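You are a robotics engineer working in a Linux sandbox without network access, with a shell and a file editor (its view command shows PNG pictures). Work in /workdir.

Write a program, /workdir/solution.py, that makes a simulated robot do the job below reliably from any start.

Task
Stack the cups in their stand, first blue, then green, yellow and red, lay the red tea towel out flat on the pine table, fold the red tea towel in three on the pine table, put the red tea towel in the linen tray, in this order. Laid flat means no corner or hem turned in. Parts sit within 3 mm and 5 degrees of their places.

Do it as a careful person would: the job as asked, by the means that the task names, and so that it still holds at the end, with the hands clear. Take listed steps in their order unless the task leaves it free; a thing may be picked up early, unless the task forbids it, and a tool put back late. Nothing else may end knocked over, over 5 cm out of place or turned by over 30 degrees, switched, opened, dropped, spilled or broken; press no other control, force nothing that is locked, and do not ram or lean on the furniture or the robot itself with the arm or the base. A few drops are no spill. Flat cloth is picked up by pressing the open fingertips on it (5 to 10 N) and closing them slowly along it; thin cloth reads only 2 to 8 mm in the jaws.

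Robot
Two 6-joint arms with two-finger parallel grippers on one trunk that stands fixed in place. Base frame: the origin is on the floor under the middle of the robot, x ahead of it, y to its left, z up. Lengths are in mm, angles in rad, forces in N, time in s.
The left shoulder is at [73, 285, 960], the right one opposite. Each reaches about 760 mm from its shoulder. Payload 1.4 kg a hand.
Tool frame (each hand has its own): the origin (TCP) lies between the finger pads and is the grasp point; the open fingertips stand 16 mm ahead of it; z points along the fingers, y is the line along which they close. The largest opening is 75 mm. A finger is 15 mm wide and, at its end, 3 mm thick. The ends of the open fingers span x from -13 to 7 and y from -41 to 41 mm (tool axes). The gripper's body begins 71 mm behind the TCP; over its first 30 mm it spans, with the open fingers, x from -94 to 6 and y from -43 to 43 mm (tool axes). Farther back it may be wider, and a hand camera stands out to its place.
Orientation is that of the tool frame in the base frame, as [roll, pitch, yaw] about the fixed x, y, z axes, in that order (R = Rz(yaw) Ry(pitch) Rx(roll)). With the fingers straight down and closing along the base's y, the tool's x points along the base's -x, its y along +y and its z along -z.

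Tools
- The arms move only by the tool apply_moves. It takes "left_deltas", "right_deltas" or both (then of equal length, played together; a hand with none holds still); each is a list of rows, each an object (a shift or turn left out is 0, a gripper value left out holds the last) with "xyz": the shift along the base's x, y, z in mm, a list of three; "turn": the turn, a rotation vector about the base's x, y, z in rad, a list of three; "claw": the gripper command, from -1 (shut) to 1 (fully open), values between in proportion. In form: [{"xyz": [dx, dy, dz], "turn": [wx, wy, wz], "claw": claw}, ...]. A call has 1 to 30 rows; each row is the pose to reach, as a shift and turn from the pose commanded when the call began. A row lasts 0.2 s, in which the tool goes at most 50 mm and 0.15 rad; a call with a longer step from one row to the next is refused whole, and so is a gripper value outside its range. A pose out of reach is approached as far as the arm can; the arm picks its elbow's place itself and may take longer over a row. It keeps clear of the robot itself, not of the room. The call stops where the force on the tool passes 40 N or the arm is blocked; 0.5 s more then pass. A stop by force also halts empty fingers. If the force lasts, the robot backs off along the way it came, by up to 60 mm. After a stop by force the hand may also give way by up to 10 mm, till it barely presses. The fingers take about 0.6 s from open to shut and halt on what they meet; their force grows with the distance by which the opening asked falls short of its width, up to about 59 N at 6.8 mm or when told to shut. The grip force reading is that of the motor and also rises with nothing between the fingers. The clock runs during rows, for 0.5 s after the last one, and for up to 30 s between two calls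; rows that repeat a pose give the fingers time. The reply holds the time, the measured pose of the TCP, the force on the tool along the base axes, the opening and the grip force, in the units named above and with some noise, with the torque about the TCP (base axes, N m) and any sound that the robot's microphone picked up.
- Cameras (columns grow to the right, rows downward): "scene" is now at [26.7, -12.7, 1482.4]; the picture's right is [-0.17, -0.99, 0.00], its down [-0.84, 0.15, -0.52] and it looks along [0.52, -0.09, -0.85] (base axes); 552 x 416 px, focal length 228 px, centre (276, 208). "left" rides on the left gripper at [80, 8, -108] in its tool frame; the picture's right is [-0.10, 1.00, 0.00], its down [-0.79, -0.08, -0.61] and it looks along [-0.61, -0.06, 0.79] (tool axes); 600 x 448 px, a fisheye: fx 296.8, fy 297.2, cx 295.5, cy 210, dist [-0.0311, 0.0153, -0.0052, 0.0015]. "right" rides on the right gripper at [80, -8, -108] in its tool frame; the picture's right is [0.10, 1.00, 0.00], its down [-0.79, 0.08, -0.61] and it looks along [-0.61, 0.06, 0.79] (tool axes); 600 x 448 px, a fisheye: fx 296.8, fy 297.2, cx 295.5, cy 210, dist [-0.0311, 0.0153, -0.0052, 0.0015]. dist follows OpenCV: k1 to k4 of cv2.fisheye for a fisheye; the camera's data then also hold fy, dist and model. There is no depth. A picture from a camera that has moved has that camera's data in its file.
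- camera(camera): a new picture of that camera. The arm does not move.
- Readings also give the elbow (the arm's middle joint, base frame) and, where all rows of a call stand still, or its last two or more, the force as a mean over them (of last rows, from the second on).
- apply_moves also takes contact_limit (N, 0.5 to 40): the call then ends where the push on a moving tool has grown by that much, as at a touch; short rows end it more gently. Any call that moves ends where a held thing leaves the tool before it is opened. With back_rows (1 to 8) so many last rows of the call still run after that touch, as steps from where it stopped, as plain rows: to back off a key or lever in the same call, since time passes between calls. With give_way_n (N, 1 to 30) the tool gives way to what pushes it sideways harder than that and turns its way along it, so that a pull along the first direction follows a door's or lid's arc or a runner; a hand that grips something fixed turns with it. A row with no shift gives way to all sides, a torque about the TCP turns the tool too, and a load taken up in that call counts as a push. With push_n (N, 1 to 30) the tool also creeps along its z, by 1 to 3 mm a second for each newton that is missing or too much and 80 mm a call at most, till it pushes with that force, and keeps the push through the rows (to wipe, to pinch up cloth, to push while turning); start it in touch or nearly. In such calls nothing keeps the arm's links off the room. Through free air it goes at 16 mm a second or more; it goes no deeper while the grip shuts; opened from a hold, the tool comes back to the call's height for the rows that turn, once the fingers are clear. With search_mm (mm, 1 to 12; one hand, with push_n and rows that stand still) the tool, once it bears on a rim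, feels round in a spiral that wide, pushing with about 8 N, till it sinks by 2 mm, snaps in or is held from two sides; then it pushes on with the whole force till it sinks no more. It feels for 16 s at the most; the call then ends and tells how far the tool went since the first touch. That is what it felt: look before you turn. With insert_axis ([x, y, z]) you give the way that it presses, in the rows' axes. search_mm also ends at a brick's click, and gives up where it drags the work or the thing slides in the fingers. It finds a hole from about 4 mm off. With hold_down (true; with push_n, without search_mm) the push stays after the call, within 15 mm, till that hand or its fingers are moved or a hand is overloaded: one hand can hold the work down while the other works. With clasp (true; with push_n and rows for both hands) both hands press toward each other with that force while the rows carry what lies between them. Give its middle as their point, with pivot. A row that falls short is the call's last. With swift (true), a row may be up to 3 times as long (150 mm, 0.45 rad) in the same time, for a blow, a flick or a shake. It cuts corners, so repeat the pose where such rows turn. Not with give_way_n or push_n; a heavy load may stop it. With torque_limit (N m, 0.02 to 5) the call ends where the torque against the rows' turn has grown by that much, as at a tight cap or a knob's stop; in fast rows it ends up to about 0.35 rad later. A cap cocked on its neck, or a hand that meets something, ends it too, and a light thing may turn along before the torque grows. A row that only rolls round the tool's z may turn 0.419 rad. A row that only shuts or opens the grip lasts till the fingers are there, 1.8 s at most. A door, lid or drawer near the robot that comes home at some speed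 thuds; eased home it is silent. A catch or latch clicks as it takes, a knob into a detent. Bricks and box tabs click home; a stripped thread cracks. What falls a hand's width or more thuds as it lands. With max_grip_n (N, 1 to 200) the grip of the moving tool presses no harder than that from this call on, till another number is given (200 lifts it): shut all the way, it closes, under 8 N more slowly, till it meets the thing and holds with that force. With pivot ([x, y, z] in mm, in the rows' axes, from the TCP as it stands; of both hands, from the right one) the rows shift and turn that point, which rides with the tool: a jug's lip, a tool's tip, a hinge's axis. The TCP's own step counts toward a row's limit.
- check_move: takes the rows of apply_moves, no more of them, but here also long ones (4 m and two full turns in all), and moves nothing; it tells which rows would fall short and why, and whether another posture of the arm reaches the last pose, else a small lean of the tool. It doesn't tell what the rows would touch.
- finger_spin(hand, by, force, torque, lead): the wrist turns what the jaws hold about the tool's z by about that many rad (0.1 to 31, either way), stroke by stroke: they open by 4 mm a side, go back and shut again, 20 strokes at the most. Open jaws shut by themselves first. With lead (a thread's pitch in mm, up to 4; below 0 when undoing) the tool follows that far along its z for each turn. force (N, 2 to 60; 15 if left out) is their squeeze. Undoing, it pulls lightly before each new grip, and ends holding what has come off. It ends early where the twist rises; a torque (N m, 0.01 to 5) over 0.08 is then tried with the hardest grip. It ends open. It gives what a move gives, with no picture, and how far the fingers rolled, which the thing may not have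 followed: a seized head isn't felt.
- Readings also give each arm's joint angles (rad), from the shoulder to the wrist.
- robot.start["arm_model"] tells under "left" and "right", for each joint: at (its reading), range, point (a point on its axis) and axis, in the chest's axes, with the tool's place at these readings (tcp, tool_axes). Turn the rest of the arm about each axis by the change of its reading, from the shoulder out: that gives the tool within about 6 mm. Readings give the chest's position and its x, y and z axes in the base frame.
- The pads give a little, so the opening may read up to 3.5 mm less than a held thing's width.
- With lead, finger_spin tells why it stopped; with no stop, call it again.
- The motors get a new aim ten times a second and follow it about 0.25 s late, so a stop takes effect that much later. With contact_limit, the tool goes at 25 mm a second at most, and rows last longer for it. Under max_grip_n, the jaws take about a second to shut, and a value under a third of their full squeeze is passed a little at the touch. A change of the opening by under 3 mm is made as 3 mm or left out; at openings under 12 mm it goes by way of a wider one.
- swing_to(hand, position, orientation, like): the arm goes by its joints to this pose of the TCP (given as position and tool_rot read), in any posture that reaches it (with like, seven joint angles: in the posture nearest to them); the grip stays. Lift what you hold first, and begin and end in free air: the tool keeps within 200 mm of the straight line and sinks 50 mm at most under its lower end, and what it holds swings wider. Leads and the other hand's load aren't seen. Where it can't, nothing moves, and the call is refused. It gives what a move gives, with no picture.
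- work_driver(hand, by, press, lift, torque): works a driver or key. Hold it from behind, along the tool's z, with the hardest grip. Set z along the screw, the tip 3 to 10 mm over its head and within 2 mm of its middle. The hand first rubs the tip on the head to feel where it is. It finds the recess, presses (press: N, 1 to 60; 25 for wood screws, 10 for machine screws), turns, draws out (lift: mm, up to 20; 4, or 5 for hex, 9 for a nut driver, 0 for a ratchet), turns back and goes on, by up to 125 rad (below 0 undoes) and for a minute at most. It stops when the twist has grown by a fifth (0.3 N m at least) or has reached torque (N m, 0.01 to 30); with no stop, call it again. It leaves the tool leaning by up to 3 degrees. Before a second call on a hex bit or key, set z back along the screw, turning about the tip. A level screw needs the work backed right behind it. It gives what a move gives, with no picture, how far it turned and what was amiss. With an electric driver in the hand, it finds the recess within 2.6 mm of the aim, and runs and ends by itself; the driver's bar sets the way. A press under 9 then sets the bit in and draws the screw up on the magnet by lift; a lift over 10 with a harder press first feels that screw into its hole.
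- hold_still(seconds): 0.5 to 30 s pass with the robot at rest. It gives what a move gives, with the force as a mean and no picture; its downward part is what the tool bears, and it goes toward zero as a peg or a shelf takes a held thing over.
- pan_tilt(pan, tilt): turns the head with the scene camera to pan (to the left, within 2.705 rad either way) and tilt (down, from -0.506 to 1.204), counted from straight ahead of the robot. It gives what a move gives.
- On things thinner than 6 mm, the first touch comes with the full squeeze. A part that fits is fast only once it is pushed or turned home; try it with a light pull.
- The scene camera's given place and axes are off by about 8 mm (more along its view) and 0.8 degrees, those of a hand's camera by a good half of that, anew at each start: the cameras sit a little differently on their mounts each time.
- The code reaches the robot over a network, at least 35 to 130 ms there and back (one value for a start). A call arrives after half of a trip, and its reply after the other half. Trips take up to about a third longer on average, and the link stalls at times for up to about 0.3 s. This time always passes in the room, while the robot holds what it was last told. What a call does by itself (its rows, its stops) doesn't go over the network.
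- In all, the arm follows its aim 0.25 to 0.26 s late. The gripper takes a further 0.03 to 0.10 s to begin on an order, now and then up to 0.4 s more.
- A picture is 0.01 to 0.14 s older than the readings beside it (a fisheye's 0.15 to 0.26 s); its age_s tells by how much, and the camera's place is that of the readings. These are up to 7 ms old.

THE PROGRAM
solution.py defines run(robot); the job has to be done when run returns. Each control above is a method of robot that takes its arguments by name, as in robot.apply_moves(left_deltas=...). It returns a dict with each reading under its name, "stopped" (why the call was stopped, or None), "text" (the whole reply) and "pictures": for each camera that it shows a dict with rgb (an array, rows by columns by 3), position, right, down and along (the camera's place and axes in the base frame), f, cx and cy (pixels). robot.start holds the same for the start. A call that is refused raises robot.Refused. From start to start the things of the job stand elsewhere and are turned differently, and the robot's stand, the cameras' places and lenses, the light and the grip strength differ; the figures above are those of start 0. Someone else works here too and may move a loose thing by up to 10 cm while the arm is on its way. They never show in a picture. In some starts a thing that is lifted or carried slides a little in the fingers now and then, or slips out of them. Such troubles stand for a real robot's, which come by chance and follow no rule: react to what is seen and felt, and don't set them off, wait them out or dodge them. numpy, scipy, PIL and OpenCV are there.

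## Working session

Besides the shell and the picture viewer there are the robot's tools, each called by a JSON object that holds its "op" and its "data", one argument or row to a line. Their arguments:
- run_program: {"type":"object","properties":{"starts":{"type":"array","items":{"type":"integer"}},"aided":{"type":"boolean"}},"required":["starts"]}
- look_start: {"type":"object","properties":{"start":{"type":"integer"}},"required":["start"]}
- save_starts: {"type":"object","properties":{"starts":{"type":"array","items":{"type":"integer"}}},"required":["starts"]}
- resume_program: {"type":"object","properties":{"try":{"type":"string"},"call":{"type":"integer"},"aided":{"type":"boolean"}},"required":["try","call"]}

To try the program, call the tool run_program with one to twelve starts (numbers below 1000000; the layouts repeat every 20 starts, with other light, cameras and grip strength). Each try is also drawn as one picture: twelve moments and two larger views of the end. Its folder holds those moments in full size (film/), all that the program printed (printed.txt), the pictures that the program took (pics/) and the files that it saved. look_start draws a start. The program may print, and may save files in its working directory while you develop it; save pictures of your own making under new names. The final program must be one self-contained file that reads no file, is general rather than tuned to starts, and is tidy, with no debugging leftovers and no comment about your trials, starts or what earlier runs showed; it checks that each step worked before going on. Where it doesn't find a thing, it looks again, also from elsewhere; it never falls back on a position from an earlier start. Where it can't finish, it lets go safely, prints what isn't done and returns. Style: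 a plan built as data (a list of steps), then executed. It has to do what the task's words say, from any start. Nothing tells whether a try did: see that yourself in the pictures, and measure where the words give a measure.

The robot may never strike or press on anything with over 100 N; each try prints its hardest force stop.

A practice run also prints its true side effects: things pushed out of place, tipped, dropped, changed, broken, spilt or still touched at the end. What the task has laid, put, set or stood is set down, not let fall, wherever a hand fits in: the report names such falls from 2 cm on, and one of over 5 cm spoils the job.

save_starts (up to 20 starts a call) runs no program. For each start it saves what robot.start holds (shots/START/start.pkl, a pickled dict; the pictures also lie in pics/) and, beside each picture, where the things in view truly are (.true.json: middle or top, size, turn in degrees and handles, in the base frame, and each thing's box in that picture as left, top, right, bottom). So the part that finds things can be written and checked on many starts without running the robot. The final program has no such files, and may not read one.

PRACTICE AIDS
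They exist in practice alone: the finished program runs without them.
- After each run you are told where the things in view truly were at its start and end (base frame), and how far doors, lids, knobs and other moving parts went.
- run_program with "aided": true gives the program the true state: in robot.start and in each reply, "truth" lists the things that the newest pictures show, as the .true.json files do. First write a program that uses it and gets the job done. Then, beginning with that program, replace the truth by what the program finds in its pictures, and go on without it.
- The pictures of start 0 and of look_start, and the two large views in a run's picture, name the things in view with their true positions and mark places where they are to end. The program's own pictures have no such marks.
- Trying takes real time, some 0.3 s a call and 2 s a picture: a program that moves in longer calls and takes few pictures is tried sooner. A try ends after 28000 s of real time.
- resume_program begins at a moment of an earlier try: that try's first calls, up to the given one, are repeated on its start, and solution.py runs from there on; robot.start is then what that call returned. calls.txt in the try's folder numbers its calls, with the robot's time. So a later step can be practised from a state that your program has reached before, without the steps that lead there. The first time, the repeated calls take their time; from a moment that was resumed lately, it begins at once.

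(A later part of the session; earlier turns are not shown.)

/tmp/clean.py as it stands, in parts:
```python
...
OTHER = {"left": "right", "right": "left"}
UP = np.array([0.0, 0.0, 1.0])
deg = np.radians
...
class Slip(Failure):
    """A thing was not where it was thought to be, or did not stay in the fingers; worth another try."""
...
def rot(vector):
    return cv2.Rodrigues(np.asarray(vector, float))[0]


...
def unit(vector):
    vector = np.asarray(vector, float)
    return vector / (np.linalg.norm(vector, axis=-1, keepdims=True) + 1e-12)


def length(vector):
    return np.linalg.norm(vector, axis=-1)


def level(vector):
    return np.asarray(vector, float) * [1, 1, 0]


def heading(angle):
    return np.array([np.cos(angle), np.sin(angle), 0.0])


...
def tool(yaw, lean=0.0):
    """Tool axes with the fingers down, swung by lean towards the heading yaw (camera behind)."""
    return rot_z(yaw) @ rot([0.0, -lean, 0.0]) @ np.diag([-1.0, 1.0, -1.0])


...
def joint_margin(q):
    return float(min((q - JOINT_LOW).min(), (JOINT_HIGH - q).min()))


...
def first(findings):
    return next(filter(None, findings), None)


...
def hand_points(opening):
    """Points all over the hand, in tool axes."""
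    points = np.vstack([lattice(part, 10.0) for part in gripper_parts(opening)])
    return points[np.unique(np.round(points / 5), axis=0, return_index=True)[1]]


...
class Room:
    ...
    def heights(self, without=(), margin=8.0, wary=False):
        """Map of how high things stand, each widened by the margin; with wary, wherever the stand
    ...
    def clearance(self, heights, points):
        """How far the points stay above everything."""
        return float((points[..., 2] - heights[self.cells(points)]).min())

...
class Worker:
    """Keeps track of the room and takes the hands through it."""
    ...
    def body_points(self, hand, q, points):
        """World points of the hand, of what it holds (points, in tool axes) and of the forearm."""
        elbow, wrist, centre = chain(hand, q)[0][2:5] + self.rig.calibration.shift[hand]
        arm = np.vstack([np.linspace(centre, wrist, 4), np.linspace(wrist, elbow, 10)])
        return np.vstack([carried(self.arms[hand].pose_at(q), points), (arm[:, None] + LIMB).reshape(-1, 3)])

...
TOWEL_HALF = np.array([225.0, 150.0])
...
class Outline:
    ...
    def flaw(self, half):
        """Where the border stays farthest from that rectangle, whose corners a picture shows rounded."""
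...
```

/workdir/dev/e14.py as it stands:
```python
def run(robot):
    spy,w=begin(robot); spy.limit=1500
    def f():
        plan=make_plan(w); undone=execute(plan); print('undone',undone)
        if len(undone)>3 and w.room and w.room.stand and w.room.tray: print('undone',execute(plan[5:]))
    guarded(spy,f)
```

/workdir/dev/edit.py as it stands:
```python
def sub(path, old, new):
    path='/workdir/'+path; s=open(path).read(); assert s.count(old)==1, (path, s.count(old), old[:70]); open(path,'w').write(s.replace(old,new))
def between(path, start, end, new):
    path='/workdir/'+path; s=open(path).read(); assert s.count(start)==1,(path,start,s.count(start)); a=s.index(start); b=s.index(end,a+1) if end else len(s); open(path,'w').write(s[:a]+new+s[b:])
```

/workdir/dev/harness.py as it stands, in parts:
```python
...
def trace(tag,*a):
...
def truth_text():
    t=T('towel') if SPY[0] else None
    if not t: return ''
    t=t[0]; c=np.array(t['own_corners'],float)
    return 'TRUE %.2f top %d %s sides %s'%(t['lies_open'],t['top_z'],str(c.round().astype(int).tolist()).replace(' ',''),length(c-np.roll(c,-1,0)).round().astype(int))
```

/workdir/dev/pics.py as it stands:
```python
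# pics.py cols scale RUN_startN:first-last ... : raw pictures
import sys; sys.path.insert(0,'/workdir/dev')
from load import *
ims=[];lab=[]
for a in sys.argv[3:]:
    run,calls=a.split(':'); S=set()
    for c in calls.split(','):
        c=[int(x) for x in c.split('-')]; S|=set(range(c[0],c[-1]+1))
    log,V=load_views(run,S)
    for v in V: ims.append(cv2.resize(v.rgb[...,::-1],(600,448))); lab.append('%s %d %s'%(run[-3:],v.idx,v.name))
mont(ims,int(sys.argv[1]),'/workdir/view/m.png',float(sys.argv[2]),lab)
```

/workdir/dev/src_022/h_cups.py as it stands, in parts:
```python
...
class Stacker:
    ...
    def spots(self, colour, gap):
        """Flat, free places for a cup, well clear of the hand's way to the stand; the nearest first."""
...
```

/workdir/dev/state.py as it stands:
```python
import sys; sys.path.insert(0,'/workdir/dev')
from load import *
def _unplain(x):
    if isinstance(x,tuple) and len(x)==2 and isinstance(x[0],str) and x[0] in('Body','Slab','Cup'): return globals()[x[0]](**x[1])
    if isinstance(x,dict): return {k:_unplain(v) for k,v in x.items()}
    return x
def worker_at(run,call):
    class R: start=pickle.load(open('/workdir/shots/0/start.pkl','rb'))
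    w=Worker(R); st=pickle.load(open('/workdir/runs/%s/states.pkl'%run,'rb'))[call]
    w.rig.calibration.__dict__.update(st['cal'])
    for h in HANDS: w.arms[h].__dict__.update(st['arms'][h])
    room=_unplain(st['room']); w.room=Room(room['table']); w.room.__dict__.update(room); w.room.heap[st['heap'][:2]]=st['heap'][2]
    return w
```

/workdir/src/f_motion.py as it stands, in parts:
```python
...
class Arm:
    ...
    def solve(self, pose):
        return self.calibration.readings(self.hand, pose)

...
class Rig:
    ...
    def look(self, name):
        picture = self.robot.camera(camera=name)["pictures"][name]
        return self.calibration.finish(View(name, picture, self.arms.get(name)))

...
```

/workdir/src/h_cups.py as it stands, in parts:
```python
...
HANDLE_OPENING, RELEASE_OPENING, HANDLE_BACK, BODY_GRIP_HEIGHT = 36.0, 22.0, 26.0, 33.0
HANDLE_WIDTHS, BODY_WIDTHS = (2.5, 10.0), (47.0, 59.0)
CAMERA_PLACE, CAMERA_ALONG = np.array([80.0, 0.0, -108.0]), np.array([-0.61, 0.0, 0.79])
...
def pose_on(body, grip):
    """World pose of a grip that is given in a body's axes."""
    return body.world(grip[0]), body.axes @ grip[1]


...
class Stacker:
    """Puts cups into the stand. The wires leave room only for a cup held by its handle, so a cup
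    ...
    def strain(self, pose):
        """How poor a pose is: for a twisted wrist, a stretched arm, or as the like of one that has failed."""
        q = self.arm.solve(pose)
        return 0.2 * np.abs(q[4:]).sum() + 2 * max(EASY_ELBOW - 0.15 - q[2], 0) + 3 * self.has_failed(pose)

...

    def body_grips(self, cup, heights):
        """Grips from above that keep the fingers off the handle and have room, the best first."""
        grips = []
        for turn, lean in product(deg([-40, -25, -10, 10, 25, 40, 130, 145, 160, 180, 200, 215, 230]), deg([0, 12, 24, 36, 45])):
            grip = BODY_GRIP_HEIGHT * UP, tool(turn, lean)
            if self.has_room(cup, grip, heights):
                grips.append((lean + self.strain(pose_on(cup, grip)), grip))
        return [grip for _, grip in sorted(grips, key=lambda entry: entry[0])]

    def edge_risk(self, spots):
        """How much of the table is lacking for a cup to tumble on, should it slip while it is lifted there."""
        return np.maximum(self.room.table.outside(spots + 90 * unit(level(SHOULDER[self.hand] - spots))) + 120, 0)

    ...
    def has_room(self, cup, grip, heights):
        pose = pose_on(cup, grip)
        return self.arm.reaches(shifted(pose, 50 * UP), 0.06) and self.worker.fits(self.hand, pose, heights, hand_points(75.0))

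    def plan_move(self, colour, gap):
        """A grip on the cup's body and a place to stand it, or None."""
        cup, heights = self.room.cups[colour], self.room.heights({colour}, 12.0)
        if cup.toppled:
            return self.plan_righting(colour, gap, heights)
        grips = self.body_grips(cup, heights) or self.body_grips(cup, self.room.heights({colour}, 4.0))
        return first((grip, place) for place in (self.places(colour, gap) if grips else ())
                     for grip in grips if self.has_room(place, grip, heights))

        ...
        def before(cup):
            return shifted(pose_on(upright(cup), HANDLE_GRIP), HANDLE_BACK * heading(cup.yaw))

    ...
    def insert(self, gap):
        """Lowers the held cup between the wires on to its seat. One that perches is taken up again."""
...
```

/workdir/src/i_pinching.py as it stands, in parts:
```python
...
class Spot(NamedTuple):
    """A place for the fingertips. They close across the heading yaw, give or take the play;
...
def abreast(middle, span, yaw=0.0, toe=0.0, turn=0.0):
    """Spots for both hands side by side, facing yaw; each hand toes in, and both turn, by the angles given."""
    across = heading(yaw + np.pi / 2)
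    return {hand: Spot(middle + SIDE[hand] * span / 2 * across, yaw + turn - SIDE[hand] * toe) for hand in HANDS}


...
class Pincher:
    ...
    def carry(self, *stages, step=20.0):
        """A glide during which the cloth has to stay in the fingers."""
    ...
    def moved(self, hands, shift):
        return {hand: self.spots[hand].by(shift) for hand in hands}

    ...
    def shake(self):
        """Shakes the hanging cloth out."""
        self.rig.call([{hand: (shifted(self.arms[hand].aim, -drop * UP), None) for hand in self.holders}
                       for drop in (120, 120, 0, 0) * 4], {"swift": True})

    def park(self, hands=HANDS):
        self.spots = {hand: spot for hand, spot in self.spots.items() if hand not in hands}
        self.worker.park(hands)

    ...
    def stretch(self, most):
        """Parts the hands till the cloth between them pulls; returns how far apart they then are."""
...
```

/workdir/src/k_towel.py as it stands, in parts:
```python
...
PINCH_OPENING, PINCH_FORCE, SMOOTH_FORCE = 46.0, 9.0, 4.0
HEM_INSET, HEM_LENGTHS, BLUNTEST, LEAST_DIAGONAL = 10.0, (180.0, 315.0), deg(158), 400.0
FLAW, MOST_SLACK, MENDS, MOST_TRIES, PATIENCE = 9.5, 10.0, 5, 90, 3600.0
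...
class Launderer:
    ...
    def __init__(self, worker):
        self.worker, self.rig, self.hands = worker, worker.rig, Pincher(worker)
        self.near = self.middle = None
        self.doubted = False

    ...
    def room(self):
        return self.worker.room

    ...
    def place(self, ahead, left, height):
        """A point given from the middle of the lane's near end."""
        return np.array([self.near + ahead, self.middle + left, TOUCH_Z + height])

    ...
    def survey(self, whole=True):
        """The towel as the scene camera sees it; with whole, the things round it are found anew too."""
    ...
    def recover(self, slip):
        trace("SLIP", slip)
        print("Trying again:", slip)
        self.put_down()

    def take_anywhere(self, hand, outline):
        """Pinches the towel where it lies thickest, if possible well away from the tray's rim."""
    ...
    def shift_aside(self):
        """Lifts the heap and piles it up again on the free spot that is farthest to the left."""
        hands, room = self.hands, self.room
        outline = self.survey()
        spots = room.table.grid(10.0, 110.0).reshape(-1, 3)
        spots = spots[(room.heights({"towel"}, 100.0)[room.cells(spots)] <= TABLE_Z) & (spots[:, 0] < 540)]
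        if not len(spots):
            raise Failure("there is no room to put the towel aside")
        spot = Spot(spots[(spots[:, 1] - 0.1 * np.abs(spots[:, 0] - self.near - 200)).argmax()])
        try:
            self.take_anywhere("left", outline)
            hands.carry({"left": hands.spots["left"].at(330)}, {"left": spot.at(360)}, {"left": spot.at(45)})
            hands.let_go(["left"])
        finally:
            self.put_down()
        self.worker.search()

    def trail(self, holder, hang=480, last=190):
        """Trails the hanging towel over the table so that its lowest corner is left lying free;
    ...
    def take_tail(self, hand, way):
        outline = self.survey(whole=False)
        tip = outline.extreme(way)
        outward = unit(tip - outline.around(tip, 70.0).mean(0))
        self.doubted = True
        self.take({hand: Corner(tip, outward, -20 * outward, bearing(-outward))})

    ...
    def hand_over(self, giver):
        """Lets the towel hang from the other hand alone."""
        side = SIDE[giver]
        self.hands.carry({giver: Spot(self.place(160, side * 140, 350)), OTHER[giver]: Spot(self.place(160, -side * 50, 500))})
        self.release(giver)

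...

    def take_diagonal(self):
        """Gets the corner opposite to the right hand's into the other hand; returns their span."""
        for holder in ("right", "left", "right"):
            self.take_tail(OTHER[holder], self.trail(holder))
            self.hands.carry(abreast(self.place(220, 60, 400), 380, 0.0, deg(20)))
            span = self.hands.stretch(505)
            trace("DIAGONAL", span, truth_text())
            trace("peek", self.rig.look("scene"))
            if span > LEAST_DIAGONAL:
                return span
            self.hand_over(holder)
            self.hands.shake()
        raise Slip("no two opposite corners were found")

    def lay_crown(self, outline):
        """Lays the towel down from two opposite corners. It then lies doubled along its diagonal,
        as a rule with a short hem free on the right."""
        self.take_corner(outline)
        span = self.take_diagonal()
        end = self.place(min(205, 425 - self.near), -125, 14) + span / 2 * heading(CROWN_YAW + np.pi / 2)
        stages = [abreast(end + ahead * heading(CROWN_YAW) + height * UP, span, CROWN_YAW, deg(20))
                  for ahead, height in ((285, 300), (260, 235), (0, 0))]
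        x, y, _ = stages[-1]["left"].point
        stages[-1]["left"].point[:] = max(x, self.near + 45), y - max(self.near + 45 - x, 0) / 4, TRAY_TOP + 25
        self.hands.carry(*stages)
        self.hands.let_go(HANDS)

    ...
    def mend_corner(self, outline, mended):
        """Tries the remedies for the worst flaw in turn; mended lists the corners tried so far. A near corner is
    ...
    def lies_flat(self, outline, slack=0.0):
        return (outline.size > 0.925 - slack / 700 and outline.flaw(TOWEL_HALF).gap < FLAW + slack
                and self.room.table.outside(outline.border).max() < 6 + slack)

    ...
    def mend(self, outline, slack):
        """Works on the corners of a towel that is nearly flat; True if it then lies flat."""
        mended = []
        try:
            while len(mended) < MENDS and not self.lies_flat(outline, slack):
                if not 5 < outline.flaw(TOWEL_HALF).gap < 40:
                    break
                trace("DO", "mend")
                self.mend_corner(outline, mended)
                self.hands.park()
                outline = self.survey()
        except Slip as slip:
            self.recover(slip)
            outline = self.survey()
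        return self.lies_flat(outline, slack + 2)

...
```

View /workdir/view/m.png

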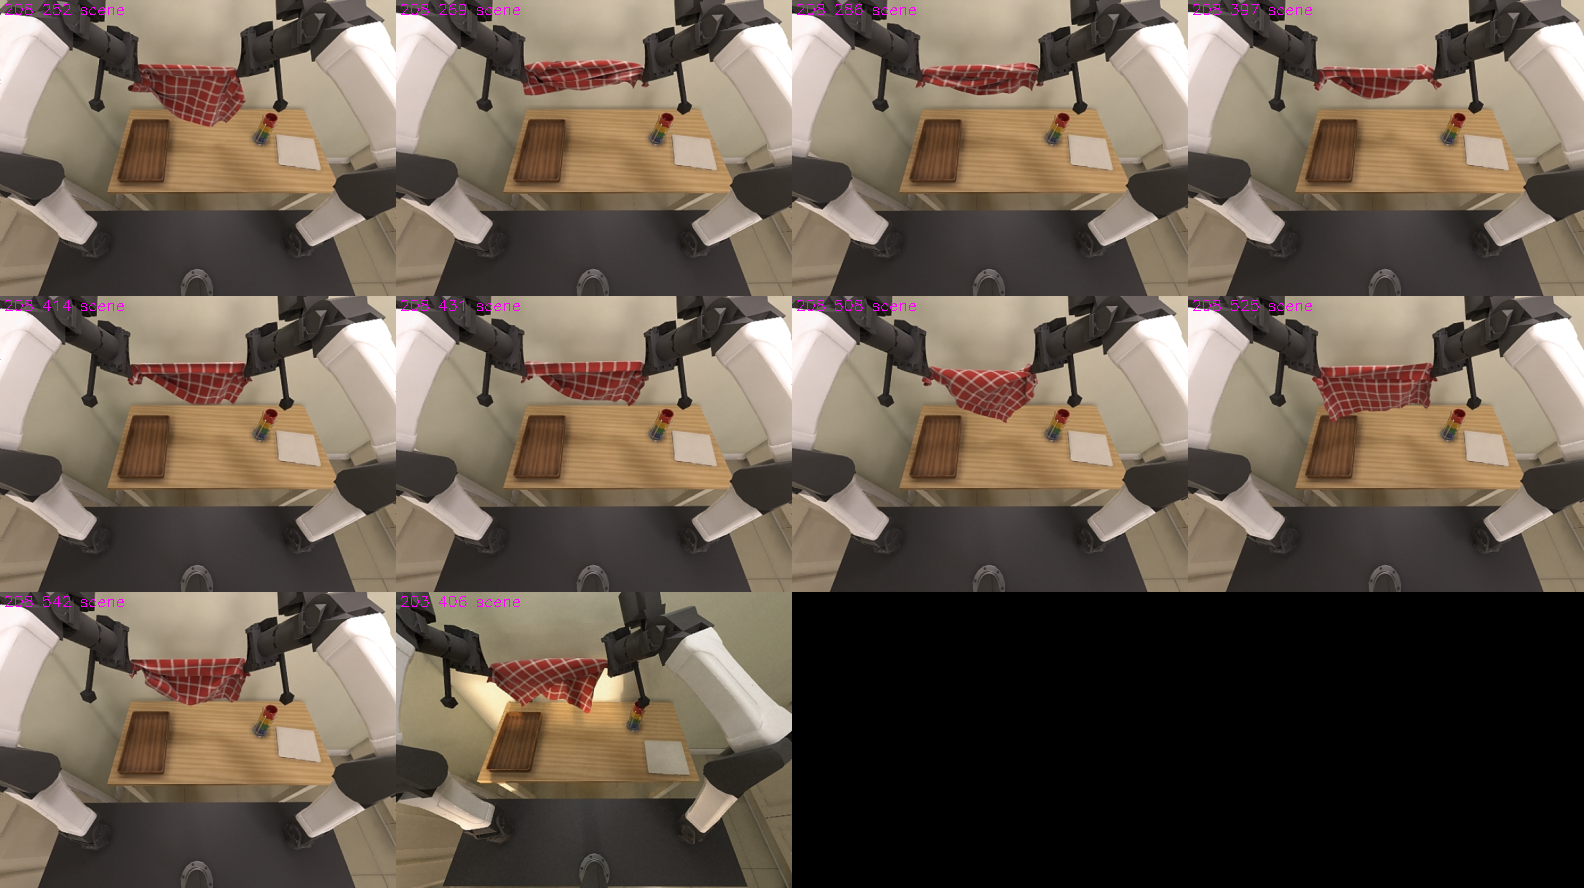

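```bash
cd /workdir; cat > /tmp/ed.py <<'EOF'
import sys; sys.path.insert(0,'/workdir/dev')
from edit import *
K='src/k_towel.py'
between(K,'        mended = []\n        try:\n','        return self.lies_flat(outline, slack + 2)','''        mended = []
        while len(mended) < MENDS and not self.lies_flat(outline, slack) and 5 < outline.flaw(TOWEL_HALF).gap < 40:
            trace("DO", "mend")
            try:
                self.mend_corner(outline, mended)
                self.hands.park()
            except Slip as slip:
                self.recover(slip)
            outline = self.survey()
''')
between(K,'    def take_diagonal(self):','    def lay_crown(','''    def take_diagonal(self):
        """Gets the corner opposite to the right hand's into the other hand; returns their span.
        Where only a long side is found, that will do: laid down by it, the towel lies more open than before."""
        for holder, least in ("right", LEAST_DIAGONAL), ("left", LEAST_DIAGONAL), ("right", LEAST_SPAN):
            taker = OTHER[holder]
            self.take_tail(taker, self.trail(holder))
            gap = level(self.hands.spots[taker].point - self.hands.spots[holder].point)
            if length(gap) < 170:
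                self.hands.carry(self.hands.moved([taker], 170 * unit(gap) - gap + 110 * UP))
            self.hands.carry(abreast(self.place(220, 60, 400), 380, 0.0, deg(20)))
            span = self.hands.stretch(505)
            trace("DIAGONAL", span, truth_text())
            trace("peek", self.rig.look("scene"))
            if span > least:
                return span
            self.hand_over(holder)
            self.hands.shake()
        raise Slip("no two opposite corners were found")

''')
sub(K,'HEM_INSET, HEM_LENGTHS, BLUNTEST, LEAST_DIAGONAL = 10.0, (180.0, 315.0), deg(158), 400.0','HEM_INSET, HEM_LENGTHS, BLUNTEST = 10.0, (180.0, 315.0), deg(158)\nLEAST_DIAGONAL, LEAST_SPAN = 400.0, 320.0')
sub(K,'''        self.take_anywhere("left", outline)
        way = self.trail("left", 370, 70)''','''        self.take_anywhere("left", outline)
        self.hands.carry({"left": Spot(self.place(170, 0, 410))}, step=26.0)
        self.hands.shake()
        way = self.trail("left", 370, 70)''')
H='src/h_cups.py'
between(H,'    def body_grips(','    def edge_risk(','''    def body_grips(self, cup, heights, banks=(0,)):
        """Grips from above that keep the fingers off the handle and have room, the best first.
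        A bank, in degrees, takes the hand sideways past something tall."""
        grips, turns = [], deg([-40, -25, -10, 10, 25, 40, 130, 145, 160, 180, 200, 215, 230])
        for turn, lean, bank in product(turns, deg([0, 12, 24, 36, 45, 54]), deg(np.array(banks))):
            grip = BODY_GRIP_HEIGHT * UP, rot(bank * heading(turn)) @ tool(turn, lean)
            if (bank or lean < deg(50)) and self.has_room(cup, grip, heights):
                grips.append((lean + 2 * abs(bank) + self.strain(pose_on(cup, grip)), grip))
        return [grip for _, grip in sorted(grips, key=lambda entry: entry[0])]

''')
sub(H,'''        grips = self.body_grips(cup, heights) or self.body_grips(cup, self.room.heights({colour}, 4.0))
''','''        close = self.room.heights({colour}, 4.0)
        grips = self.body_grips(cup, heights) or self.body_grips(cup, close) or self.body_grips(cup, close, BANKS)
''')
sub(H,'HANDLE_WIDTHS, BODY_WIDTHS = (2.5, 10.0), (47.0, 59.0)','HANDLE_WIDTHS, BODY_WIDTHS, BANKS = (2.5, 10.0), (47.0, 63.0), (-18, -12, -6, 6, 12, 18)')
EOF
python3 /tmp/ed.py; grep -n -A12 "^def between\|^def sub" dev/edit.py | head -30; dev/build.sh dev/e14.py
cat > /tmp/c213.py <<'EOF'
import sys,time; sys.path.insert(0,'/workdir/dev')
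from state import *
G=Worker.__init__.__globals__
w=worker_at('051_start213',79); S=Stacker(w,None); room=w.room; cup=room.cups['blue']
H=room.heights({'blue'},4)
for turn,lean in product([180,200,215,230],[24,36,45,54]):
  for bank in -18,-12,-6,6,12,18:
    grip=BODY_GRIP_HEIGHT*UP,rot(deg(bank)*heading(deg(turn)))@tool(deg(turn),deg(lean)); pose=pose_on(cup,grip); q=S.arm.solve(pose)
    if bank>0: print(turn,lean,bank,'m%.2f'%(joint_margin(q)),'cl %.0f'%room.clearance(H,w.body_points('right',q,hand_points(75.0))),end=' | ' if bank<18 else '\n')
t=time.time(); print(S.plan_move('blue',1) is not None,time.time()-t)
EOF
python3 /tmp/c213.py; grep -E "SURVEY|sharpen|far|laid|PINCH|TROUBLE" runs/051_start219/trace.txt | awk '$1>=371 && $1<=398' | cut -c1-220;  python3 dev/pics.py 3 0.85 051_start219:372,384-397
```

```text
1:def sub(path, old, new):
2-    path='/workdir/'+path; s=open(path).read(); assert s.count(old)==1, (path, s.count(old), old[:70]); open(path,'w').write(s.replace(old,new))
3:def between(path, start, end, new):
4-    path='/workdir/'+path; s=open(path).read(); assert s.count(start)==1,(path,start,s.count(start)); a=s.index(start); b=s.index(end,a+1) if end else len(s); open(path,'w').write(s[:a]+new+s[b:])
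3054 solution.py
180 24 6 m0.32 cl -88 | 180 24 12 m0.42 cl -82 | 180 24 18 m0.50 cl -66
180 36 6 m0.83 cl -96 | 180 36 12 m0.88 cl -90 | 180 36 18 m0.93 cl -81
180 45 6 m1.07 cl -105 | 180 45 12 m1.11 cl -95 | 180 45 18 m1.15 cl -86
180 54 6 m1.17 cl -108 | 180 54 12 m1.15 cl -99 | 180 54 18 m1.10 cl -94
200 24 6 m0.20 cl -99 | 200 24 12 m0.16 cl -86 | 200 24 18 m0.09 cl 6
200 36 6 m0.79 cl -102 | 200 36 12 m0.78 cl -90 | 200 36 18 m0.76 cl 6
200 45 6 m1.05 cl -104 | 200 45 12 m1.04 cl -93 | 200 45 18 m1.03 cl -84
200 54 6 m1.17 cl -107 | 200 54 12 m1.16 cl -102 | 200 54 18 m1.15 cl -91
215 24 6 m-0.18 cl -74 | 215 24 12 m-0.24 cl -23 | 215 24 18 m-0.31 cl 46
215 36 6 m0.69 cl -72 | 215 36 12 m0.61 cl 9 | 215 36 18 m0.53 cl 6
215 45 6 m0.97 cl -67 | 215 45 12 m0.91 cl 10 | 215 45 18 m0.86 cl 6
215 54 6 m1.13 cl -53 | 215 54 12 m1.05 cl 11 | 215 54 18 m0.97 cl 7
230 24 6 m-0.28 cl -52 | 230 24 12 m-0.39 cl 6 | 230 24 18 m-0.52 cl 104
230 36 6 m0.50 cl -69 | 230 36 12 m0.31 cl 9 | 230 36 18 m-0.08 cl 5
230 45 6 m0.80 cl -50 | 230 45 12 m0.68 cl -3 | 230 45 18 m0.55 cl -6
230 54 6 m0.91 cl -23 | 230 54 12 m0.84 cl -25 | 230 54 18 m0.77 cl -27
True 0.3316061496734619
371 735s SURVEY 0.95 [447.2 297.6] 7.51 95.06 lane 116.0 TRUE 0.99 top 754 [[755,285,741],[317,250,754],[333,-39,741],[769,1,752]] sides [440 290 438 285]
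372 735s SURVEY 0.95 [448.  297.8] 7.11 95.35 lane 116.0 TRUE 0.99 top 754 [[755,285,741],[317,250,754],[333,-39,741],[769,1,752]] sides [440 290 438 285]
375 746s sharpen left [310.7 255.8 742. ] [-11.4   0.8   0. ]
376 746s sharpen right [331.8 -41.3 742. ] [-4.4 11.3  0. ]
381 754s PINCH left 46.0 9.0 False roll -93 lean 7 elbow 1.81 2.0
381 754s PINCH right 46.0 9.0 False roll -55 lean 17 elbow 1.09 2.0
384 758s sharpen left [493.4 268.8 742. ] [-3.   9.3  0. ]
385 758s sharpen right [514.4 -28.3 742. ] [ 7.7 28.1  0. ]
385 758s far TRUE 0.48 top 912 [[495,276,741],[290,250,782],[281,-26,777],[516,-2,752]] sides [211 276 238 279]
387 760s sharpen left [490.4 278.  742. ] [5.2 4.9 0. ]
388 760s sharpen right [522.2  -0.2 742. ] [-9.3 -0.3  0. ]
388 760s far TRUE 0.38 top 895 [[500,279,741],[323,262,763],[324,-13,763],[510,-2,752]] sides [179 275 187 281]
390 763s sharpen left [495.6 282.9 742. ] [0.1 0.6 0. ]
391 763s sharpen right [512.9  -0.5 742. ] [-1.8  4.3  0. ]
391 763s far TRUE 0.38 top 817 [[501,279,741],[323,265,766],[351,-11,760],[508,-1,752]] sides [180 277 158 280]
392 768s laid pos [473.3 247.6 770.8] err [ 0.7 -4.5 -0.6] rot [-1.4 -0.4  0.3] F [ 2.5 -0.7 -0.2] open 2.0 pos [486.   29.6 767.7] err [-4.  -1.1 -3.8] rot [0.  1.2 0.1] F [-2.2 -0.3  2.6] open 2.0
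397 779s SURVEY 0.34 [163.6 304.9] 299.45 17.7 lane 116.0 TRUE 0.36 top 770 [[524,285,746],[372,289,763],[364,5,770],[508,7,753]] sides [153 284 145 279]
397 779s TROUBLE fold the towel in three the towel is not folded in three 
398 779s SURVEY 0.34 [163.7 303.6] 300.72 18.29 lane 116.0 TRUE 0.36 top 770 [[524,285,746],[372,289,763],[364,5,770],[508,7,753]] sides [153 284 145 279]
```

View /workdir/view/m.png

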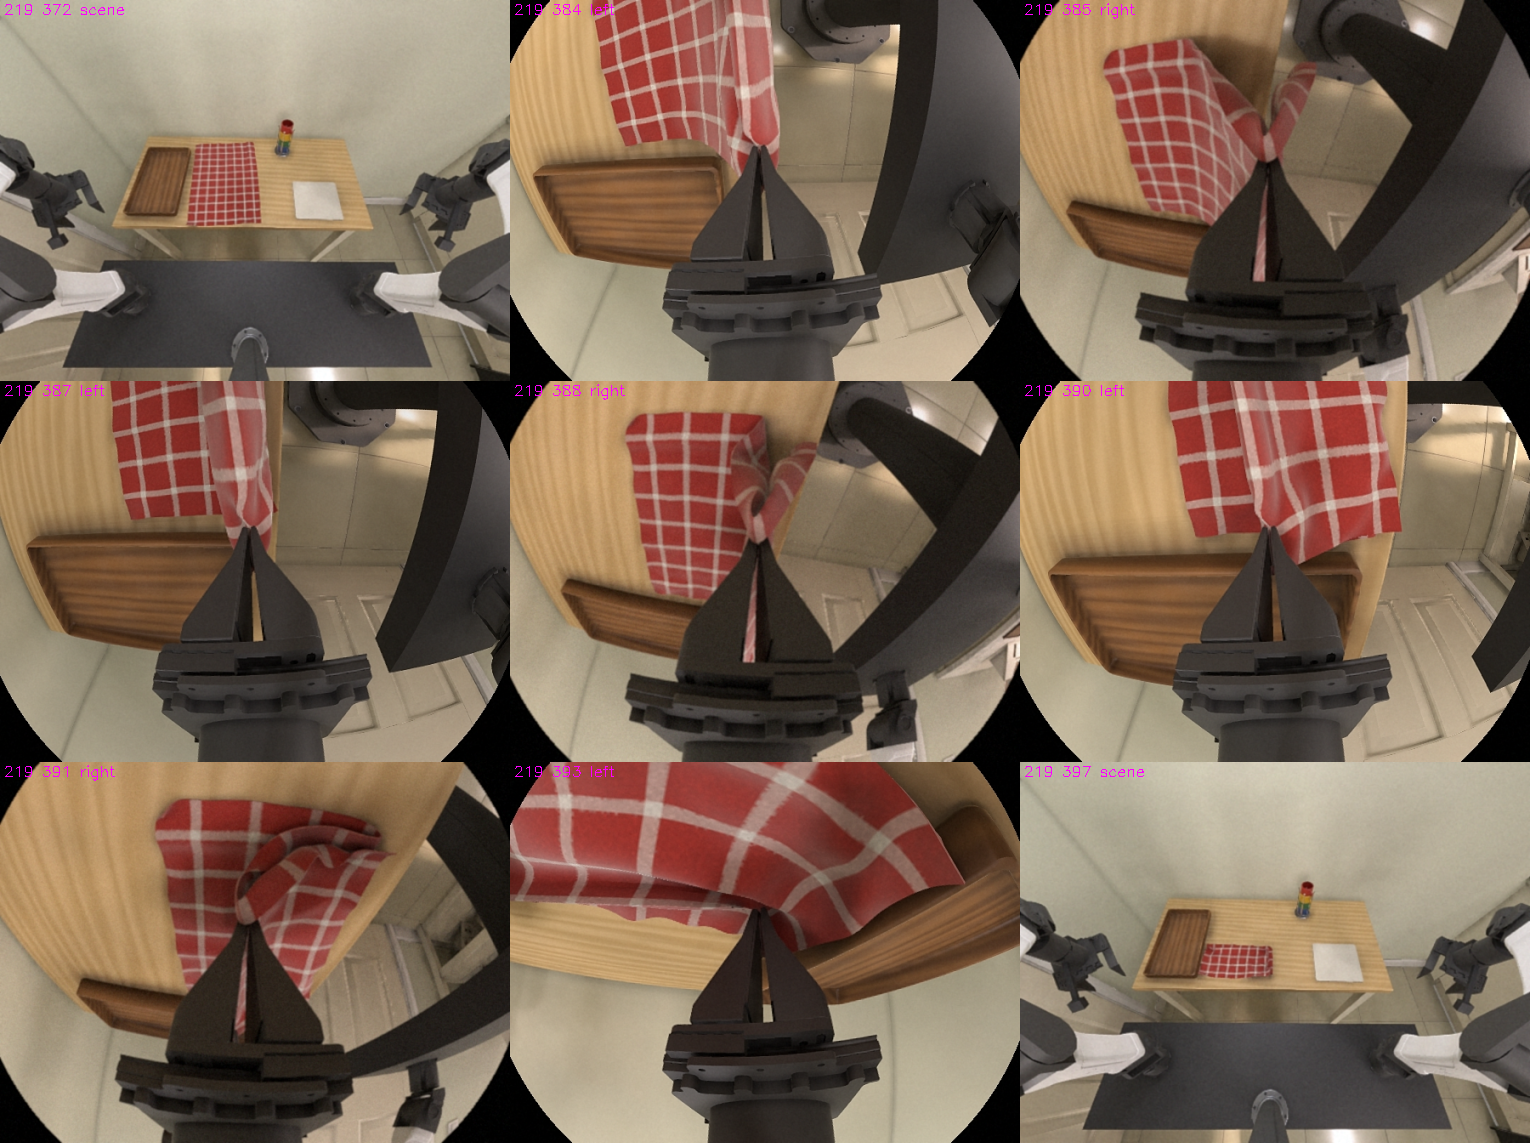

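```bash
cd /workdir; for f in runs/04[3-9]_*/trace.txt runs/05*/trace.txt; do grep -B1 -E "DONE fold|TROUBLE fold" $f | grep SURVEY | sed "s#^#${f:5:12} #" ; done | awk '{print}' | sed -E 's/lane [-0-9.]+//' | cut -c1-190; cat dev/farhem.py | head -20; python3 dev/farhem.py 051
```

```text
048_start152 425 840s SURVEY 0.34 [161.  299.7] 294.8 7.6  TRUE 0.36 top 756 [[333,-143,753],[489,-145,741],[489,142,741],[329,147,742]] sides [156 287 160 290]
048_start182 471 924s SURVEY 0.35 [164.7 307.2] 291.69 6.95  TRUE 0.37 top 759 [[318,-46,745],[474,-59,752],[512,224,752],[362,240,759]] sides [157 286 151 290]
048_start187 939 1818s SURVEY 0.35 [166.8 301.1] 286.84 13.13  TRUE 0.37 top 764 [[505,134,749],[353,141,757],[310,-127,741],[448,-136,754]] sides [152 272 139 276]
048_start188 387 806s SURVEY 0.34 [161.3 302. ] 291.26 5.82  TRUE 0.36 top 757 [[308,-161,750],[468,-175,741],[503,110,746],[350,126,757]] sides [161 287 154 290]
048_start190 312 651s SURVEY 0.34 [161.  300.8] 292.18 8.39  TRUE 0.36 top 752 [[481,-64,741],[325,-60,751],[326,230,742],[483,229,741]] sides [156 290 157 293]
048_start190 494 1076s SURVEY 0.34 [163.2 301.6] 292.16 6.92  TRUE 0.37 top 756 [[325,234,748],[484,226,749],[481,-60,742],[323,-57,743]] sides [159 286 158 291]
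048_start190 796 1802s SURVEY 0.35 [161.1 308.1] 300.08 10.6  TRUE 0.36 top 765 [[491,-67,741],[335,-42,764],[355,229,757],[481,219,753]] sides [160 272 126 286]
048_start197 635 1426s SURVEY 0.34 [163.7 308.8] 304.0 20.09  TRUE 0.36 top 782 [[519,104,742],[366,132,741],[312,-150,757],[445,-160,748]] sides [156 288 134 274]
048_start199 616 1335s SURVEY 0.35 [161.8 304.9] 293.91 7.53  TRUE 0.36 top 756 [[539,256,747],[383,278,743],[345,-2,742],[500,-26,745]] sides [158 283 157 285]
051_start202 544 1166s SURVEY 0.34 [166.3 307.5] 298.25 13.06  TRUE 0.36 top 776 [[350,-55,742],[488,-43,741],[489,243,741],[332,224,759]] sides [139 286 159 280]
051_start207 373 833s SURVEY 0.34 [159.8 302.4] 291.39 6.86  TRUE 0.36 top 761 [[324,-112,743],[485,-113,741],[487,176,741],[341,173,761]] sides [161 289 147 286]
051_start209 398 729s SURVEY 0.34 [163.9 299.1] 291.03 7.6  TRUE 0.37 top 770 [[317,-32,746],[476,-49,743],[505,241,741],[347,251,751]] sides [160 291 159 285]
051_start210 277 573s SURVEY 0.34 [162.6 301.6] 291.92 5.65  TRUE 0.36 top 766 [[360,-51,745],[493,-54,742],[491,236,742],[333,230,754]] sides [133 290 159 282]
051_start211 371 740s SURVEY 0.33 [155.9 302.1] 301.98 8.69  TRUE 0.34 top 770 [[331,55,745],[484,56,742],[482,344,741],[335,343,757]] sides [153 288 148 288]
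051_start216 295 636s SURVEY 0.35 [166. 300.] 288.77 7.26  TRUE 0.37 top 759 [[327,-84,752],[486,-78,741],[489,211,741],[328,207,749]] sides [159 289 161 291]
051_start217 455 1006s SURVEY 0.34 [159.2 299.8] 290.91 8.57  TRUE 0.36 top 760 [[324,99,748],[480,106,741],[490,-184,741],[334,-173,749]] sides [156 290 157 272]
051_start219 397 779s SURVEY 0.34 [163.6 304.9] 299.45 17.7  TRUE 0.36 top 770 [[524,285,746],[372,289,763],[364,5,770],[508,7,753]] sides [153 284 145 279]
import sys,re,glob,numpy as np
rows=[]
for run in sys.argv[1:]:
  for d in sorted(glob.glob('/workdir/runs/%s_*'%run)):
    L=open(d+'/trace.txt').read().splitlines(); st={}
    for l in L:
        p=l.split()
        if len(p)<4: continue
        if p[2]=='DO': st={'do':p[3]}
        if p[2]=='away': st['span']=float(p[6]); st['inset']=float(p[5])
        if p[2] in('smooth','smoothed') and st.get('do')=='away':
            st[p[2]]=[np.array(x.split(),float) for x in re.findall(r'pos \[([^\]]*)\]',l)]; st[p[2]+'F']=[np.array(x.split(),float) for x in re.findall(r'F \[([^\]]*)\]',l)]
        if p[2]=='SURVEY' and 'TRUE' in l and 'smoothed' in st:
            m=re.search(r'TRUE ([\d.]+) top (\d+) (\[\[.*?\]\])',l); op=float(m[1]); c=np.array(eval(m[3]),float)
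            if op>=0.92:
                o=np.argsort(-c[:,0]); f=c[o[:2]]; f=f[np.argsort(-f[:,1])]; n=c[o[2:]]; n=n[np.argsort(-n[:,1])]
                a,b=st['smooth'],st['smoothed']; opening=min((300-st['span'])/2+12,75)
                print(d[-3:],p[0],'span %.0f inset %.0f open %.0f moved %.0f %.0f (of %.0f) Fz %.1f %.1f | hem %.0f near %.0f sides %.0f %.0f z %d %d | outer finger - corner y %.0f %.0f x %.0f %.0f'%(st['span'],st['inset'],opening,b[0][1]-a[0][1],a[1][1]-b[1][1],opening/2,st['smoothedF'][0][2],st['smoothedF'][1][2],np.linalg.norm(f[0]-f[1]),np.linalg.norm(n[0]-n[1]),*np.linalg.norm(f-n,axis=1),*(f[:,2]-741),b[0][1]+opening/2-f[0,1],f[1,1]-(b[1][1]-opening/2),b[0][0]-f[0,0],b[1][0]-f[1,0]))
            st={}
202 517 span 209 inset 10 open 57 moved 26 20 (of 29) Fz 2.9 4.1 | hem 286 near 279 sides 432 439 z 0 0 | outer finger - corner y -11 39 x -18 -31
207 259 span 218 inset 10 open 53 moved 1 22 (of 26) Fz 2.0 3.7 | hem 274 near 285 sides 430 442 z 0 1 | outer finger - corner y 12 7 x -30 -23
207 338 span 193 inset 10 open 65 moved 32 6 (of 33) Fz 2.8 3.6 | hem 291 near 283 sides 421 445 z 2 0 | outer finger - corner y -5 6 x -18 -26
209 371 span 224 inset 10 open 50 moved 15 13 (of 25) Fz 3.5 1.8 | hem 294 near 288 sides 444 442 z 0 2 | outer finger - corner y 13 -7 x -26 -35
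210 250 span 217 inset 10 open 53 moved 12 18 (of 27) Fz 3.3 0.9 | hem 293 near 291 sides 434 448 z 0 1 | outer finger - corner y -14 19 x -26 -37
211 346 span 223 inset 45 open 51 moved 24 18 (of 25) Fz 3.7 4.5 | hem 290 near 294 sides 436 439 z 0 1 | outer finger - corner y 8 19 x -59 -50
214 385 span 219 inset 10 open 53 moved 5 24 (of 26) Fz 3.0 3.8 | hem 246 near 284 sides 420 437 z 11 0 | outer finger - corner y 51 -0 x -25 -16
214 590 span 222 inset 10 open 51 moved 8 21 (of 26) Fz 2.4 3.1 | hem 259 near 286 sides 434 438 z 0 0 | outer finger - corner y 36 1 x -25 -15
216 252 span 219 inset 10 open 53 moved 15 17 (of 26) Fz 3.3 6.0 | hem 283 near 293 sides 437 438 z 1 0 | outer finger - corner y 3 18 x -24 -36
217 427 span 221 inset 10 open 51 moved 13 11 (of 26) Fz 2.4 3.4 | hem 293 near 281 sides 442 445 z 0 0 | outer finger - corner y -4 7 x -33 -35
219 339 span 220 inset 45 open 52 moved 26 23 (of 26) Fz 0.6 4.6 | hem 285 near 292 sides 435 438 z 0 11 | outer finger - corner y -11 44 x -55 -72
```

```bash
cd /workdir; for s in 207 214 216 219; do echo == $s; grep -E "SURVEY 0.9|MEND|angle|brushed|wiped|SLIP" runs/051_start$s/trace.txt | sed -E 's/pos .*//; s/lane [-0-9.]+//' | cut -c1-175; done
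```

```text
== 207
259 576s SURVEY 0.94 [448.7 296. ] 14.78 96.94  TRUE 0.96 top 756 [[241,-165,741],[683,-151,742],[684,123,741],[254,119,755]] sides [442 274 430 285]
259 576s MEND left [1. 1.] 19.78 62.6 0
264 588s wiped [18.3  7.5  0. ] 
267 595s SURVEY 0.94 [455.9 296. ] 16.76 100.88  TRUE 0.98 top 756 [[245,-162,741],[686,-148,741],[695,125,742],[261,121,755]] sides [441 273 434 284]
267 595s MEND right [ 1. -1.] 21.76 68.0 0
272 608s wiped [20.6 -7.1  0. ] 
275 616s SURVEY 0.94 [453.3 297.3] 11.35 99.68  TRUE 0.97 top 756 [[262,-169,741],[704,-149,742],[704,128,742],[270,115,755]] sides [442 277 434 284]
275 616s MEND right [ 1. -1.] 16.35 68.0 1
280 629s wiped [16.  -3.1  0. ] 
283 638s SURVEY 0.94 [455.1 296.7] 10.94 100.73  TRUE 0.98 top 756 [[279,-176,741],[721,-145,743],[713,131,742],[281,109,755]] sides [443 276 433 285]
283 638s MEND right [ 1. -1.] 15.94 68.0 2
288 650s wiped [15.4  4.1  0. ] 
291 659s SURVEY 0.94 [455. 297.] 11.81 100.01  TRUE 0.98 top 756 [[292,-182,741],[731,-141,745],[718,136,742],[287,103,755]] sides [441 277 432 285]
291 659s MEND right [ 1. -1.] 16.81 32.0 3
295 670s SLIP the right hand cannot reach [ 725. -143.  753.]
299 681s SURVEY 0.94 [455.4 297.4] 12.82 100.05  TRUE 0.98 top 756 [[292,-182,741],[731,-140,751],[719,135,742],[287,103,755]] sides [441 275 433 285]
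300 681s SURVEY 0.94 [455.2 297.3] 12.63 100.06  TRUE 0.98 top 756 [[292,-182,741],[731,-140,751],[719,135,742],[287,103,755]] sides [441 275 433 285]
338 774s SURVEY 0.95 [451.9 297.4] 13.81 100.18  TRUE 0.99 top 758 [[236,-137,743],[681,-127,741],[678,164,743],[258,145,758]] sides [445 291 421 283]
338 774s MEND left [-1.  1.] 18.81 10.0 1
343 786s brushed [-44.2  42.9   0. ] 
346 792s SURVEY 0.96 [451.6 298. ] 9.46 98.65  TRUE 1.00 top 758 [[220,-122,743],[663,-118,741],[668,171,742],[232,166,758]] sides [443 289 436 289]
347 792s SURVEY 0.96 [450. 298.] 9.55 98.12  TRUE 1.00 top 758 [[220,-122,743],[663,-118,741],[668,171,742],[232,166,758]] sides [443 289 436 289]
398 888s wiped [-47.8   0.3   0. ] 
== 214
114 236s SLIP the yellow cup is not where it was
300 623s SLIP the towel slipped
385 834s SURVEY 0.94 [452.1 299.4] 32.17 98.63  TRUE 0.97 top 755 [[673,-146,741],[239,-93,754],[269,189,741],[679,100,752]] sides [437 284 420 246]
385 834s MEND left [1. 1.] 37.17 4.61 0
387 839s angle 90.0
391 847s wiped [32.2 28.1  0. ] 
394 855s SURVEY 0.96 [461.3 297.6] 19.98 98.23  TRUE 0.98 top 753 [[707,-128,741],[266,-86,753],[291,192,741],[713,130,741]] sides [443 279 427 258]
394 855s MEND left [1. 1.] 24.98 1.62 1
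398 866s SLIP the left hand cannot reach [723. 151. 751.]
402 876s SURVEY 0.95 [461.9 297.5] 20.4 98.81  TRUE 0.97 top 753 [[707,-128,741],[266,-86,753],[293,192,741],[715,125,741]] sides [443 280 427 253]
403 876s SURVEY 0.95 [462.4 297. ] 20.3 98.58  TRUE 0.97 top 753 [[707,-128,741],[266,-86,753],[293,192,741],[715,125,741]] sides [443 280 427 253]
438 956s SLIP the towel slipped
501 1100s SLIP the towel slipped
590 1316s SURVEY 0.95 [448.6 299.6] 21.12 98.85  TRUE 0.98 top 755 [[249,180,741],[678,117,741],[673,-142,741],[236,-106,741]] sides [434 259 438 286]
590 1316s MEND left [1. 1.] 26.12 9.42 0
592 1322s angle 90.0
596 1328s wiped [18.3 23.4  0. ] 
599 1336s SURVEY 0.96 [451. 300.] 13.94 99.61  TRUE 0.99 top 755 [[259,186,741],[696,124,741],[680,-141,741],[239,-102,741]] sides [441 265 443 289]
599 1336s MEND left [1. 1.] 18.94 46.58 1
604 1349s wiped [ 1.3 17.4  0. ] [ -1.3 -17.4  -0. ] 
607 1357s SURVEY 0.95 [447.6 299.5] 16.3 98.91  TRUE 0.98 top 753 [[259,185,741],[694,117,741],[675,-147,741],[240,-102,741]] sides [440 265 437 288]
607 1357s MEND left [1. 1.] 21.3 17.8 2
609 1362s angle 90.0
613 1369s wiped [28.7 15.8  0. ] 
616 1377s SURVEY 0.96 [450.7 298.8] 14.75 97.43  TRUE 0.98 top 755 [[282,193,741],[720,128,741],[698,-136,741],[258,-87,741]] sides [443 265 443 281]
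616 1377s MEND left [1. 1.] 19.75 14.76 3
620 1387s SLIP the left hand cannot reach [714. 146. 751.]
624 1398s SURVEY 0.96 [450.7 299.2] 12.94 97.77  TRUE 0.99 top 755 [[281,193,741],[719,138,741],[705,-127,741],[264,-87,741]] sides [441 265 443 281]
625 1398s SURVEY 0.96 [450.5 299.1] 13.78 97.61  TRUE 0.99 top 755 [[281,193,741],[719,138,741],[705,-127,741],[264,-87,741]] sides [441 265 443 281]
647 1452s SLIP the towel is not where it was
== 216
209 456s SLIP the towel is not where it was
252 557s SURVEY 0.94 [445.  298.6] 12.11 97.34  TRUE 0.97 top 748 [[298,-100,746],[735,-72,741],[730,211,742],[293,193,745]] sides [438 283 437 293]
252 557s MEND right [ 1. -1.] 17.11 11.13 0
254 564s angle 161.36
258 572s wiped [-29.4  27.5  -0. ] 
265 586s wiped [ 33.5 -10.    0. ] 
268 595s SURVEY 0.95 [448. 297.] 5.72 98.21  TRUE 0.98 top 748 [[298,-100,746],[736,-84,741],[734,208,741],[293,193,745]] sides [438 292 441 293]
269 595s SURVEY 0.95 [447.7 297.1] 5.75 98.17  TRUE 0.98 top 748 [[298,-100,746],[736,-84,741],[734,208,741],[293,193,745]] sides [438 292 441 293]
== 219
339 678s SURVEY 0.95 [447.5 297.1] 10.29 94.91  TRUE 0.99 top 754 [[755,285,741],[321,252,754],[333,-39,741],[769,1,752]] sides [435 292 438 285]
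339 678s MEND left [-1.  1.] 15.29 9.23 1
344 689s brushed [-41.3  35.7   0. ] 
347 694s SURVEY 0.95 [448.2 297.5] 10.4 95.36  TRUE 0.99 top 755 [[755,285,741],[320,252,755],[333,-39,741],[769,1,752]] sides [436 292 438 285]
347 694s MEND left [-1.  1.] 15.4 9.4 2
349 699s angle 133.3
353 704s wiped [ 27.8 -24.1  -0. ] 
360 714s wiped [-15.5   6.2   0. ] 
363 719s SURVEY 0.95 [447.6 297.1] 11.86 95.32  TRUE 0.99 top 755 [[755,285,741],[321,250,755],[333,-39,741],[769,1,752]] sides [436 290 438 285]
363 719s MEND left [-1.  1.] 16.86 9.16 3
368 730s brushed [-43.7  37.7   0. ] 
371 735s SURVEY 0.95 [447.2 297.6] 7.51 95.06  TRUE 0.99 top 754 [[755,285,741],[317,250,754],[333,-39,741],[769,1,752]] sides [440 290 438 285]
372 735s SURVEY 0.95 [448.  297.8] 7.11 95.35  TRUE 0.99 top 754 [[755,285,741],[317,250,754],[333,-39,741],[769,1,752]] sides [440 290 438 285]
427 856s SLIP the right hand cannot reach [679.  41. 955.]
548 1180s SLIP the right hand has no room to pinch
```

```bash
cd /workdir; grep -B6 "SLIP the towel slipped" runs/051_start214/trace.txt | sed -E 's/TRUE.*//' | cut -c1-200; echo; grep -B5 -E "SLIP" runs/051_start211/trace.txt | cut -c1-220; grep -A12 -E "^(43[0-9]|49[6-9]|50[01]) " runs/051_start214/calls.txt | head -0; sed -n '296,301p;434,439p' runs/051_start214/calls.txt | cut -c1-250
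```

```text
285 604s sharpen left [528.   98.4 742. ] [ 4.  -2.8  0. ]
286 604s sharpen right [ 403.4 -104.4  742. ] [ 0.3 -3.9  0. ]
289 608s pressed pos [507.9  82.  761.5] err [-1.9  0.9 -1.6] rot [ 0.2  0.8 -0.1] F [ 2.4  0.3 12.1] open 46.1 pos [409.2 -83.7 763.1] err [-0.2  0.   1.1] rot [-0.1  0.   0.2] F [ 0.2 -0.6 13.3] ope
290 610s pinched pos [496.9  64.7 762.2] err [-0.9  3.3 -0.9] rot [0.8 0.  0.4] F [-1.4  1.2 10. ] open 2.2 pos [418.8 -66.3 764. ] err [-2.8 -2.2  2. ] rot [-0.9  0.8  0.1] F [-2.  -3.  10.9] open 5.
291 611s PINCH left 46.0 9.0 True roll 2 lean 11 elbow 1.09 2.2
291 611s PINCH right 46.0 9.0 True roll 61 lean 0 elbow 1.38 4.0
300 623s SLIP the towel slipped
--
423 936s sharpen left [480.9 138.8 742. ] [-4.9  7.3  0. ]
424 936s sharpen right [519.6 -77.4 742. ] [6.7 2.5 0. ]
427 941s pressed pos [470.5 122.1 761.6] err [-1.8  1.1 -0.4] rot [0.3 0.8 0.1] F [-1.3  0.6 10.8] open 46.1 pos [509.  -54.2 763.2] err [-1.  -0.9 -0. ] rot [-0.3  0.4 -0.1] F [ 0.7  1.4 11.6] open 4
428 942s pinched pos [472.7 105.9 762.2] err [-3.7  7.6  0.2] rot [1.3 1.2 0.1] F [-3.5  2.2 10.7] open 5.4 pos [506.7 -35.8 763.3] err [ 0.8 -5.1  0.1] rot [-1.2  0.4 -0.3] F [ 0.2 -0.6 10.5] open 5.
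429 944s PINCH left 46.0 9.0 True roll -34 lean 3 elbow 1.13 3.2
429 944s PINCH right 46.0 9.0 True roll 21 lean 17 elbow 1.09 2.2
438 956s SLIP the towel slipped
--
486 1081s sharpen left [549.6  47.9 742. ] [ 5.8 -4.1  0. ]
487 1081s sharpen right [ 413.4 -130.2  742. ] [-1.4 -5.1  0. ]
490 1086s pressed pos [527.6  33.2 761.7] err [-2.3 -0.  -1.7] rot [-0.   0.5 -0. ] F [ 1.6 -0.2 10. ] open 46.1 pos [ 419.6 -112.6  762.2] err [-0.6 -1.2  0.2] rot [-0.2  0.   0.2] F [ 0.   0.1 11.1]
491 1087s pinched pos [517.8  18.7 762.5] err [ 1.9  3.8 -0.9] rot [0.8 0.1 0.1] F [2.2 0.  8.9] open 3.2 pos [433.5 -95.8 762.5] err [-0.7 -2.6  0.5] rot [-0.3  0.4  0.2] F [ 0.  -2.7  9.9] open 5.0
492 1089s PINCH left 46.0 9.0 True roll 5 lean 20 elbow 1.07 1.8
492 1089s PINCH right 46.0 9.0 True roll 62 lean 0 elbow 1.43 4.7
501 1100s SLIP the towel slipped

130 259s ADVANCE yellow 1 []
132 264s see yellow [ 480.8 -271.   754.7] y-148 t0.0 m0.93 [ 482.6 -270.4  751.3] y-148 t2.5 m0.97 True
134 266s see yellow [ 483.5 -270.1  751.3] y-148 t0.0 m0.97 [ 485.1 -271.3  750.4] y-148 t0.7 m0.95 True
137 272s shut 5.3 [44.1  0.  29. ]
139 279s LOOKOUT [685.2 134.  919.9]
141 285s SLIP the left hand was stopped on its way
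--
178 344s mouth 0.79 0.58
180 348s lower 100.0 [-2.1 -1.6  4.5] [ 0.4 -0.1  1.2]
181 350s lower 100.0 [-0.1  0.6 -3.5] [ 1.5  0.8 -0.1]
182 350s side yellow [ 671.9 -101.5  833.4] y166 t0.4 m0.82 [ 673.8 -102.4  740. ] y168 t0.3 m0.19 [ 674.1 -106.1  739.2] y168 t0.3 m0.94 -0.87
183 353s lower 100.0 [-2.5 -1.3 11.4] [0.5 0.3 0.4]
184 356s SLIP the cup does not go into the stand
296 617.5 s swing_to
297 621.6 s apply_moves
298 622.4 s swing_to
299 623.2 s swing_to
300 626.6 s apply_moves
301 629.4 s apply_moves
434 955.6 s swing_to
435 956.5 s swing_to
436 958.1 s apply_moves
437 961.2 s apply_moves
438 963.6 s apply_moves
439 965.0 s apply_moves
```

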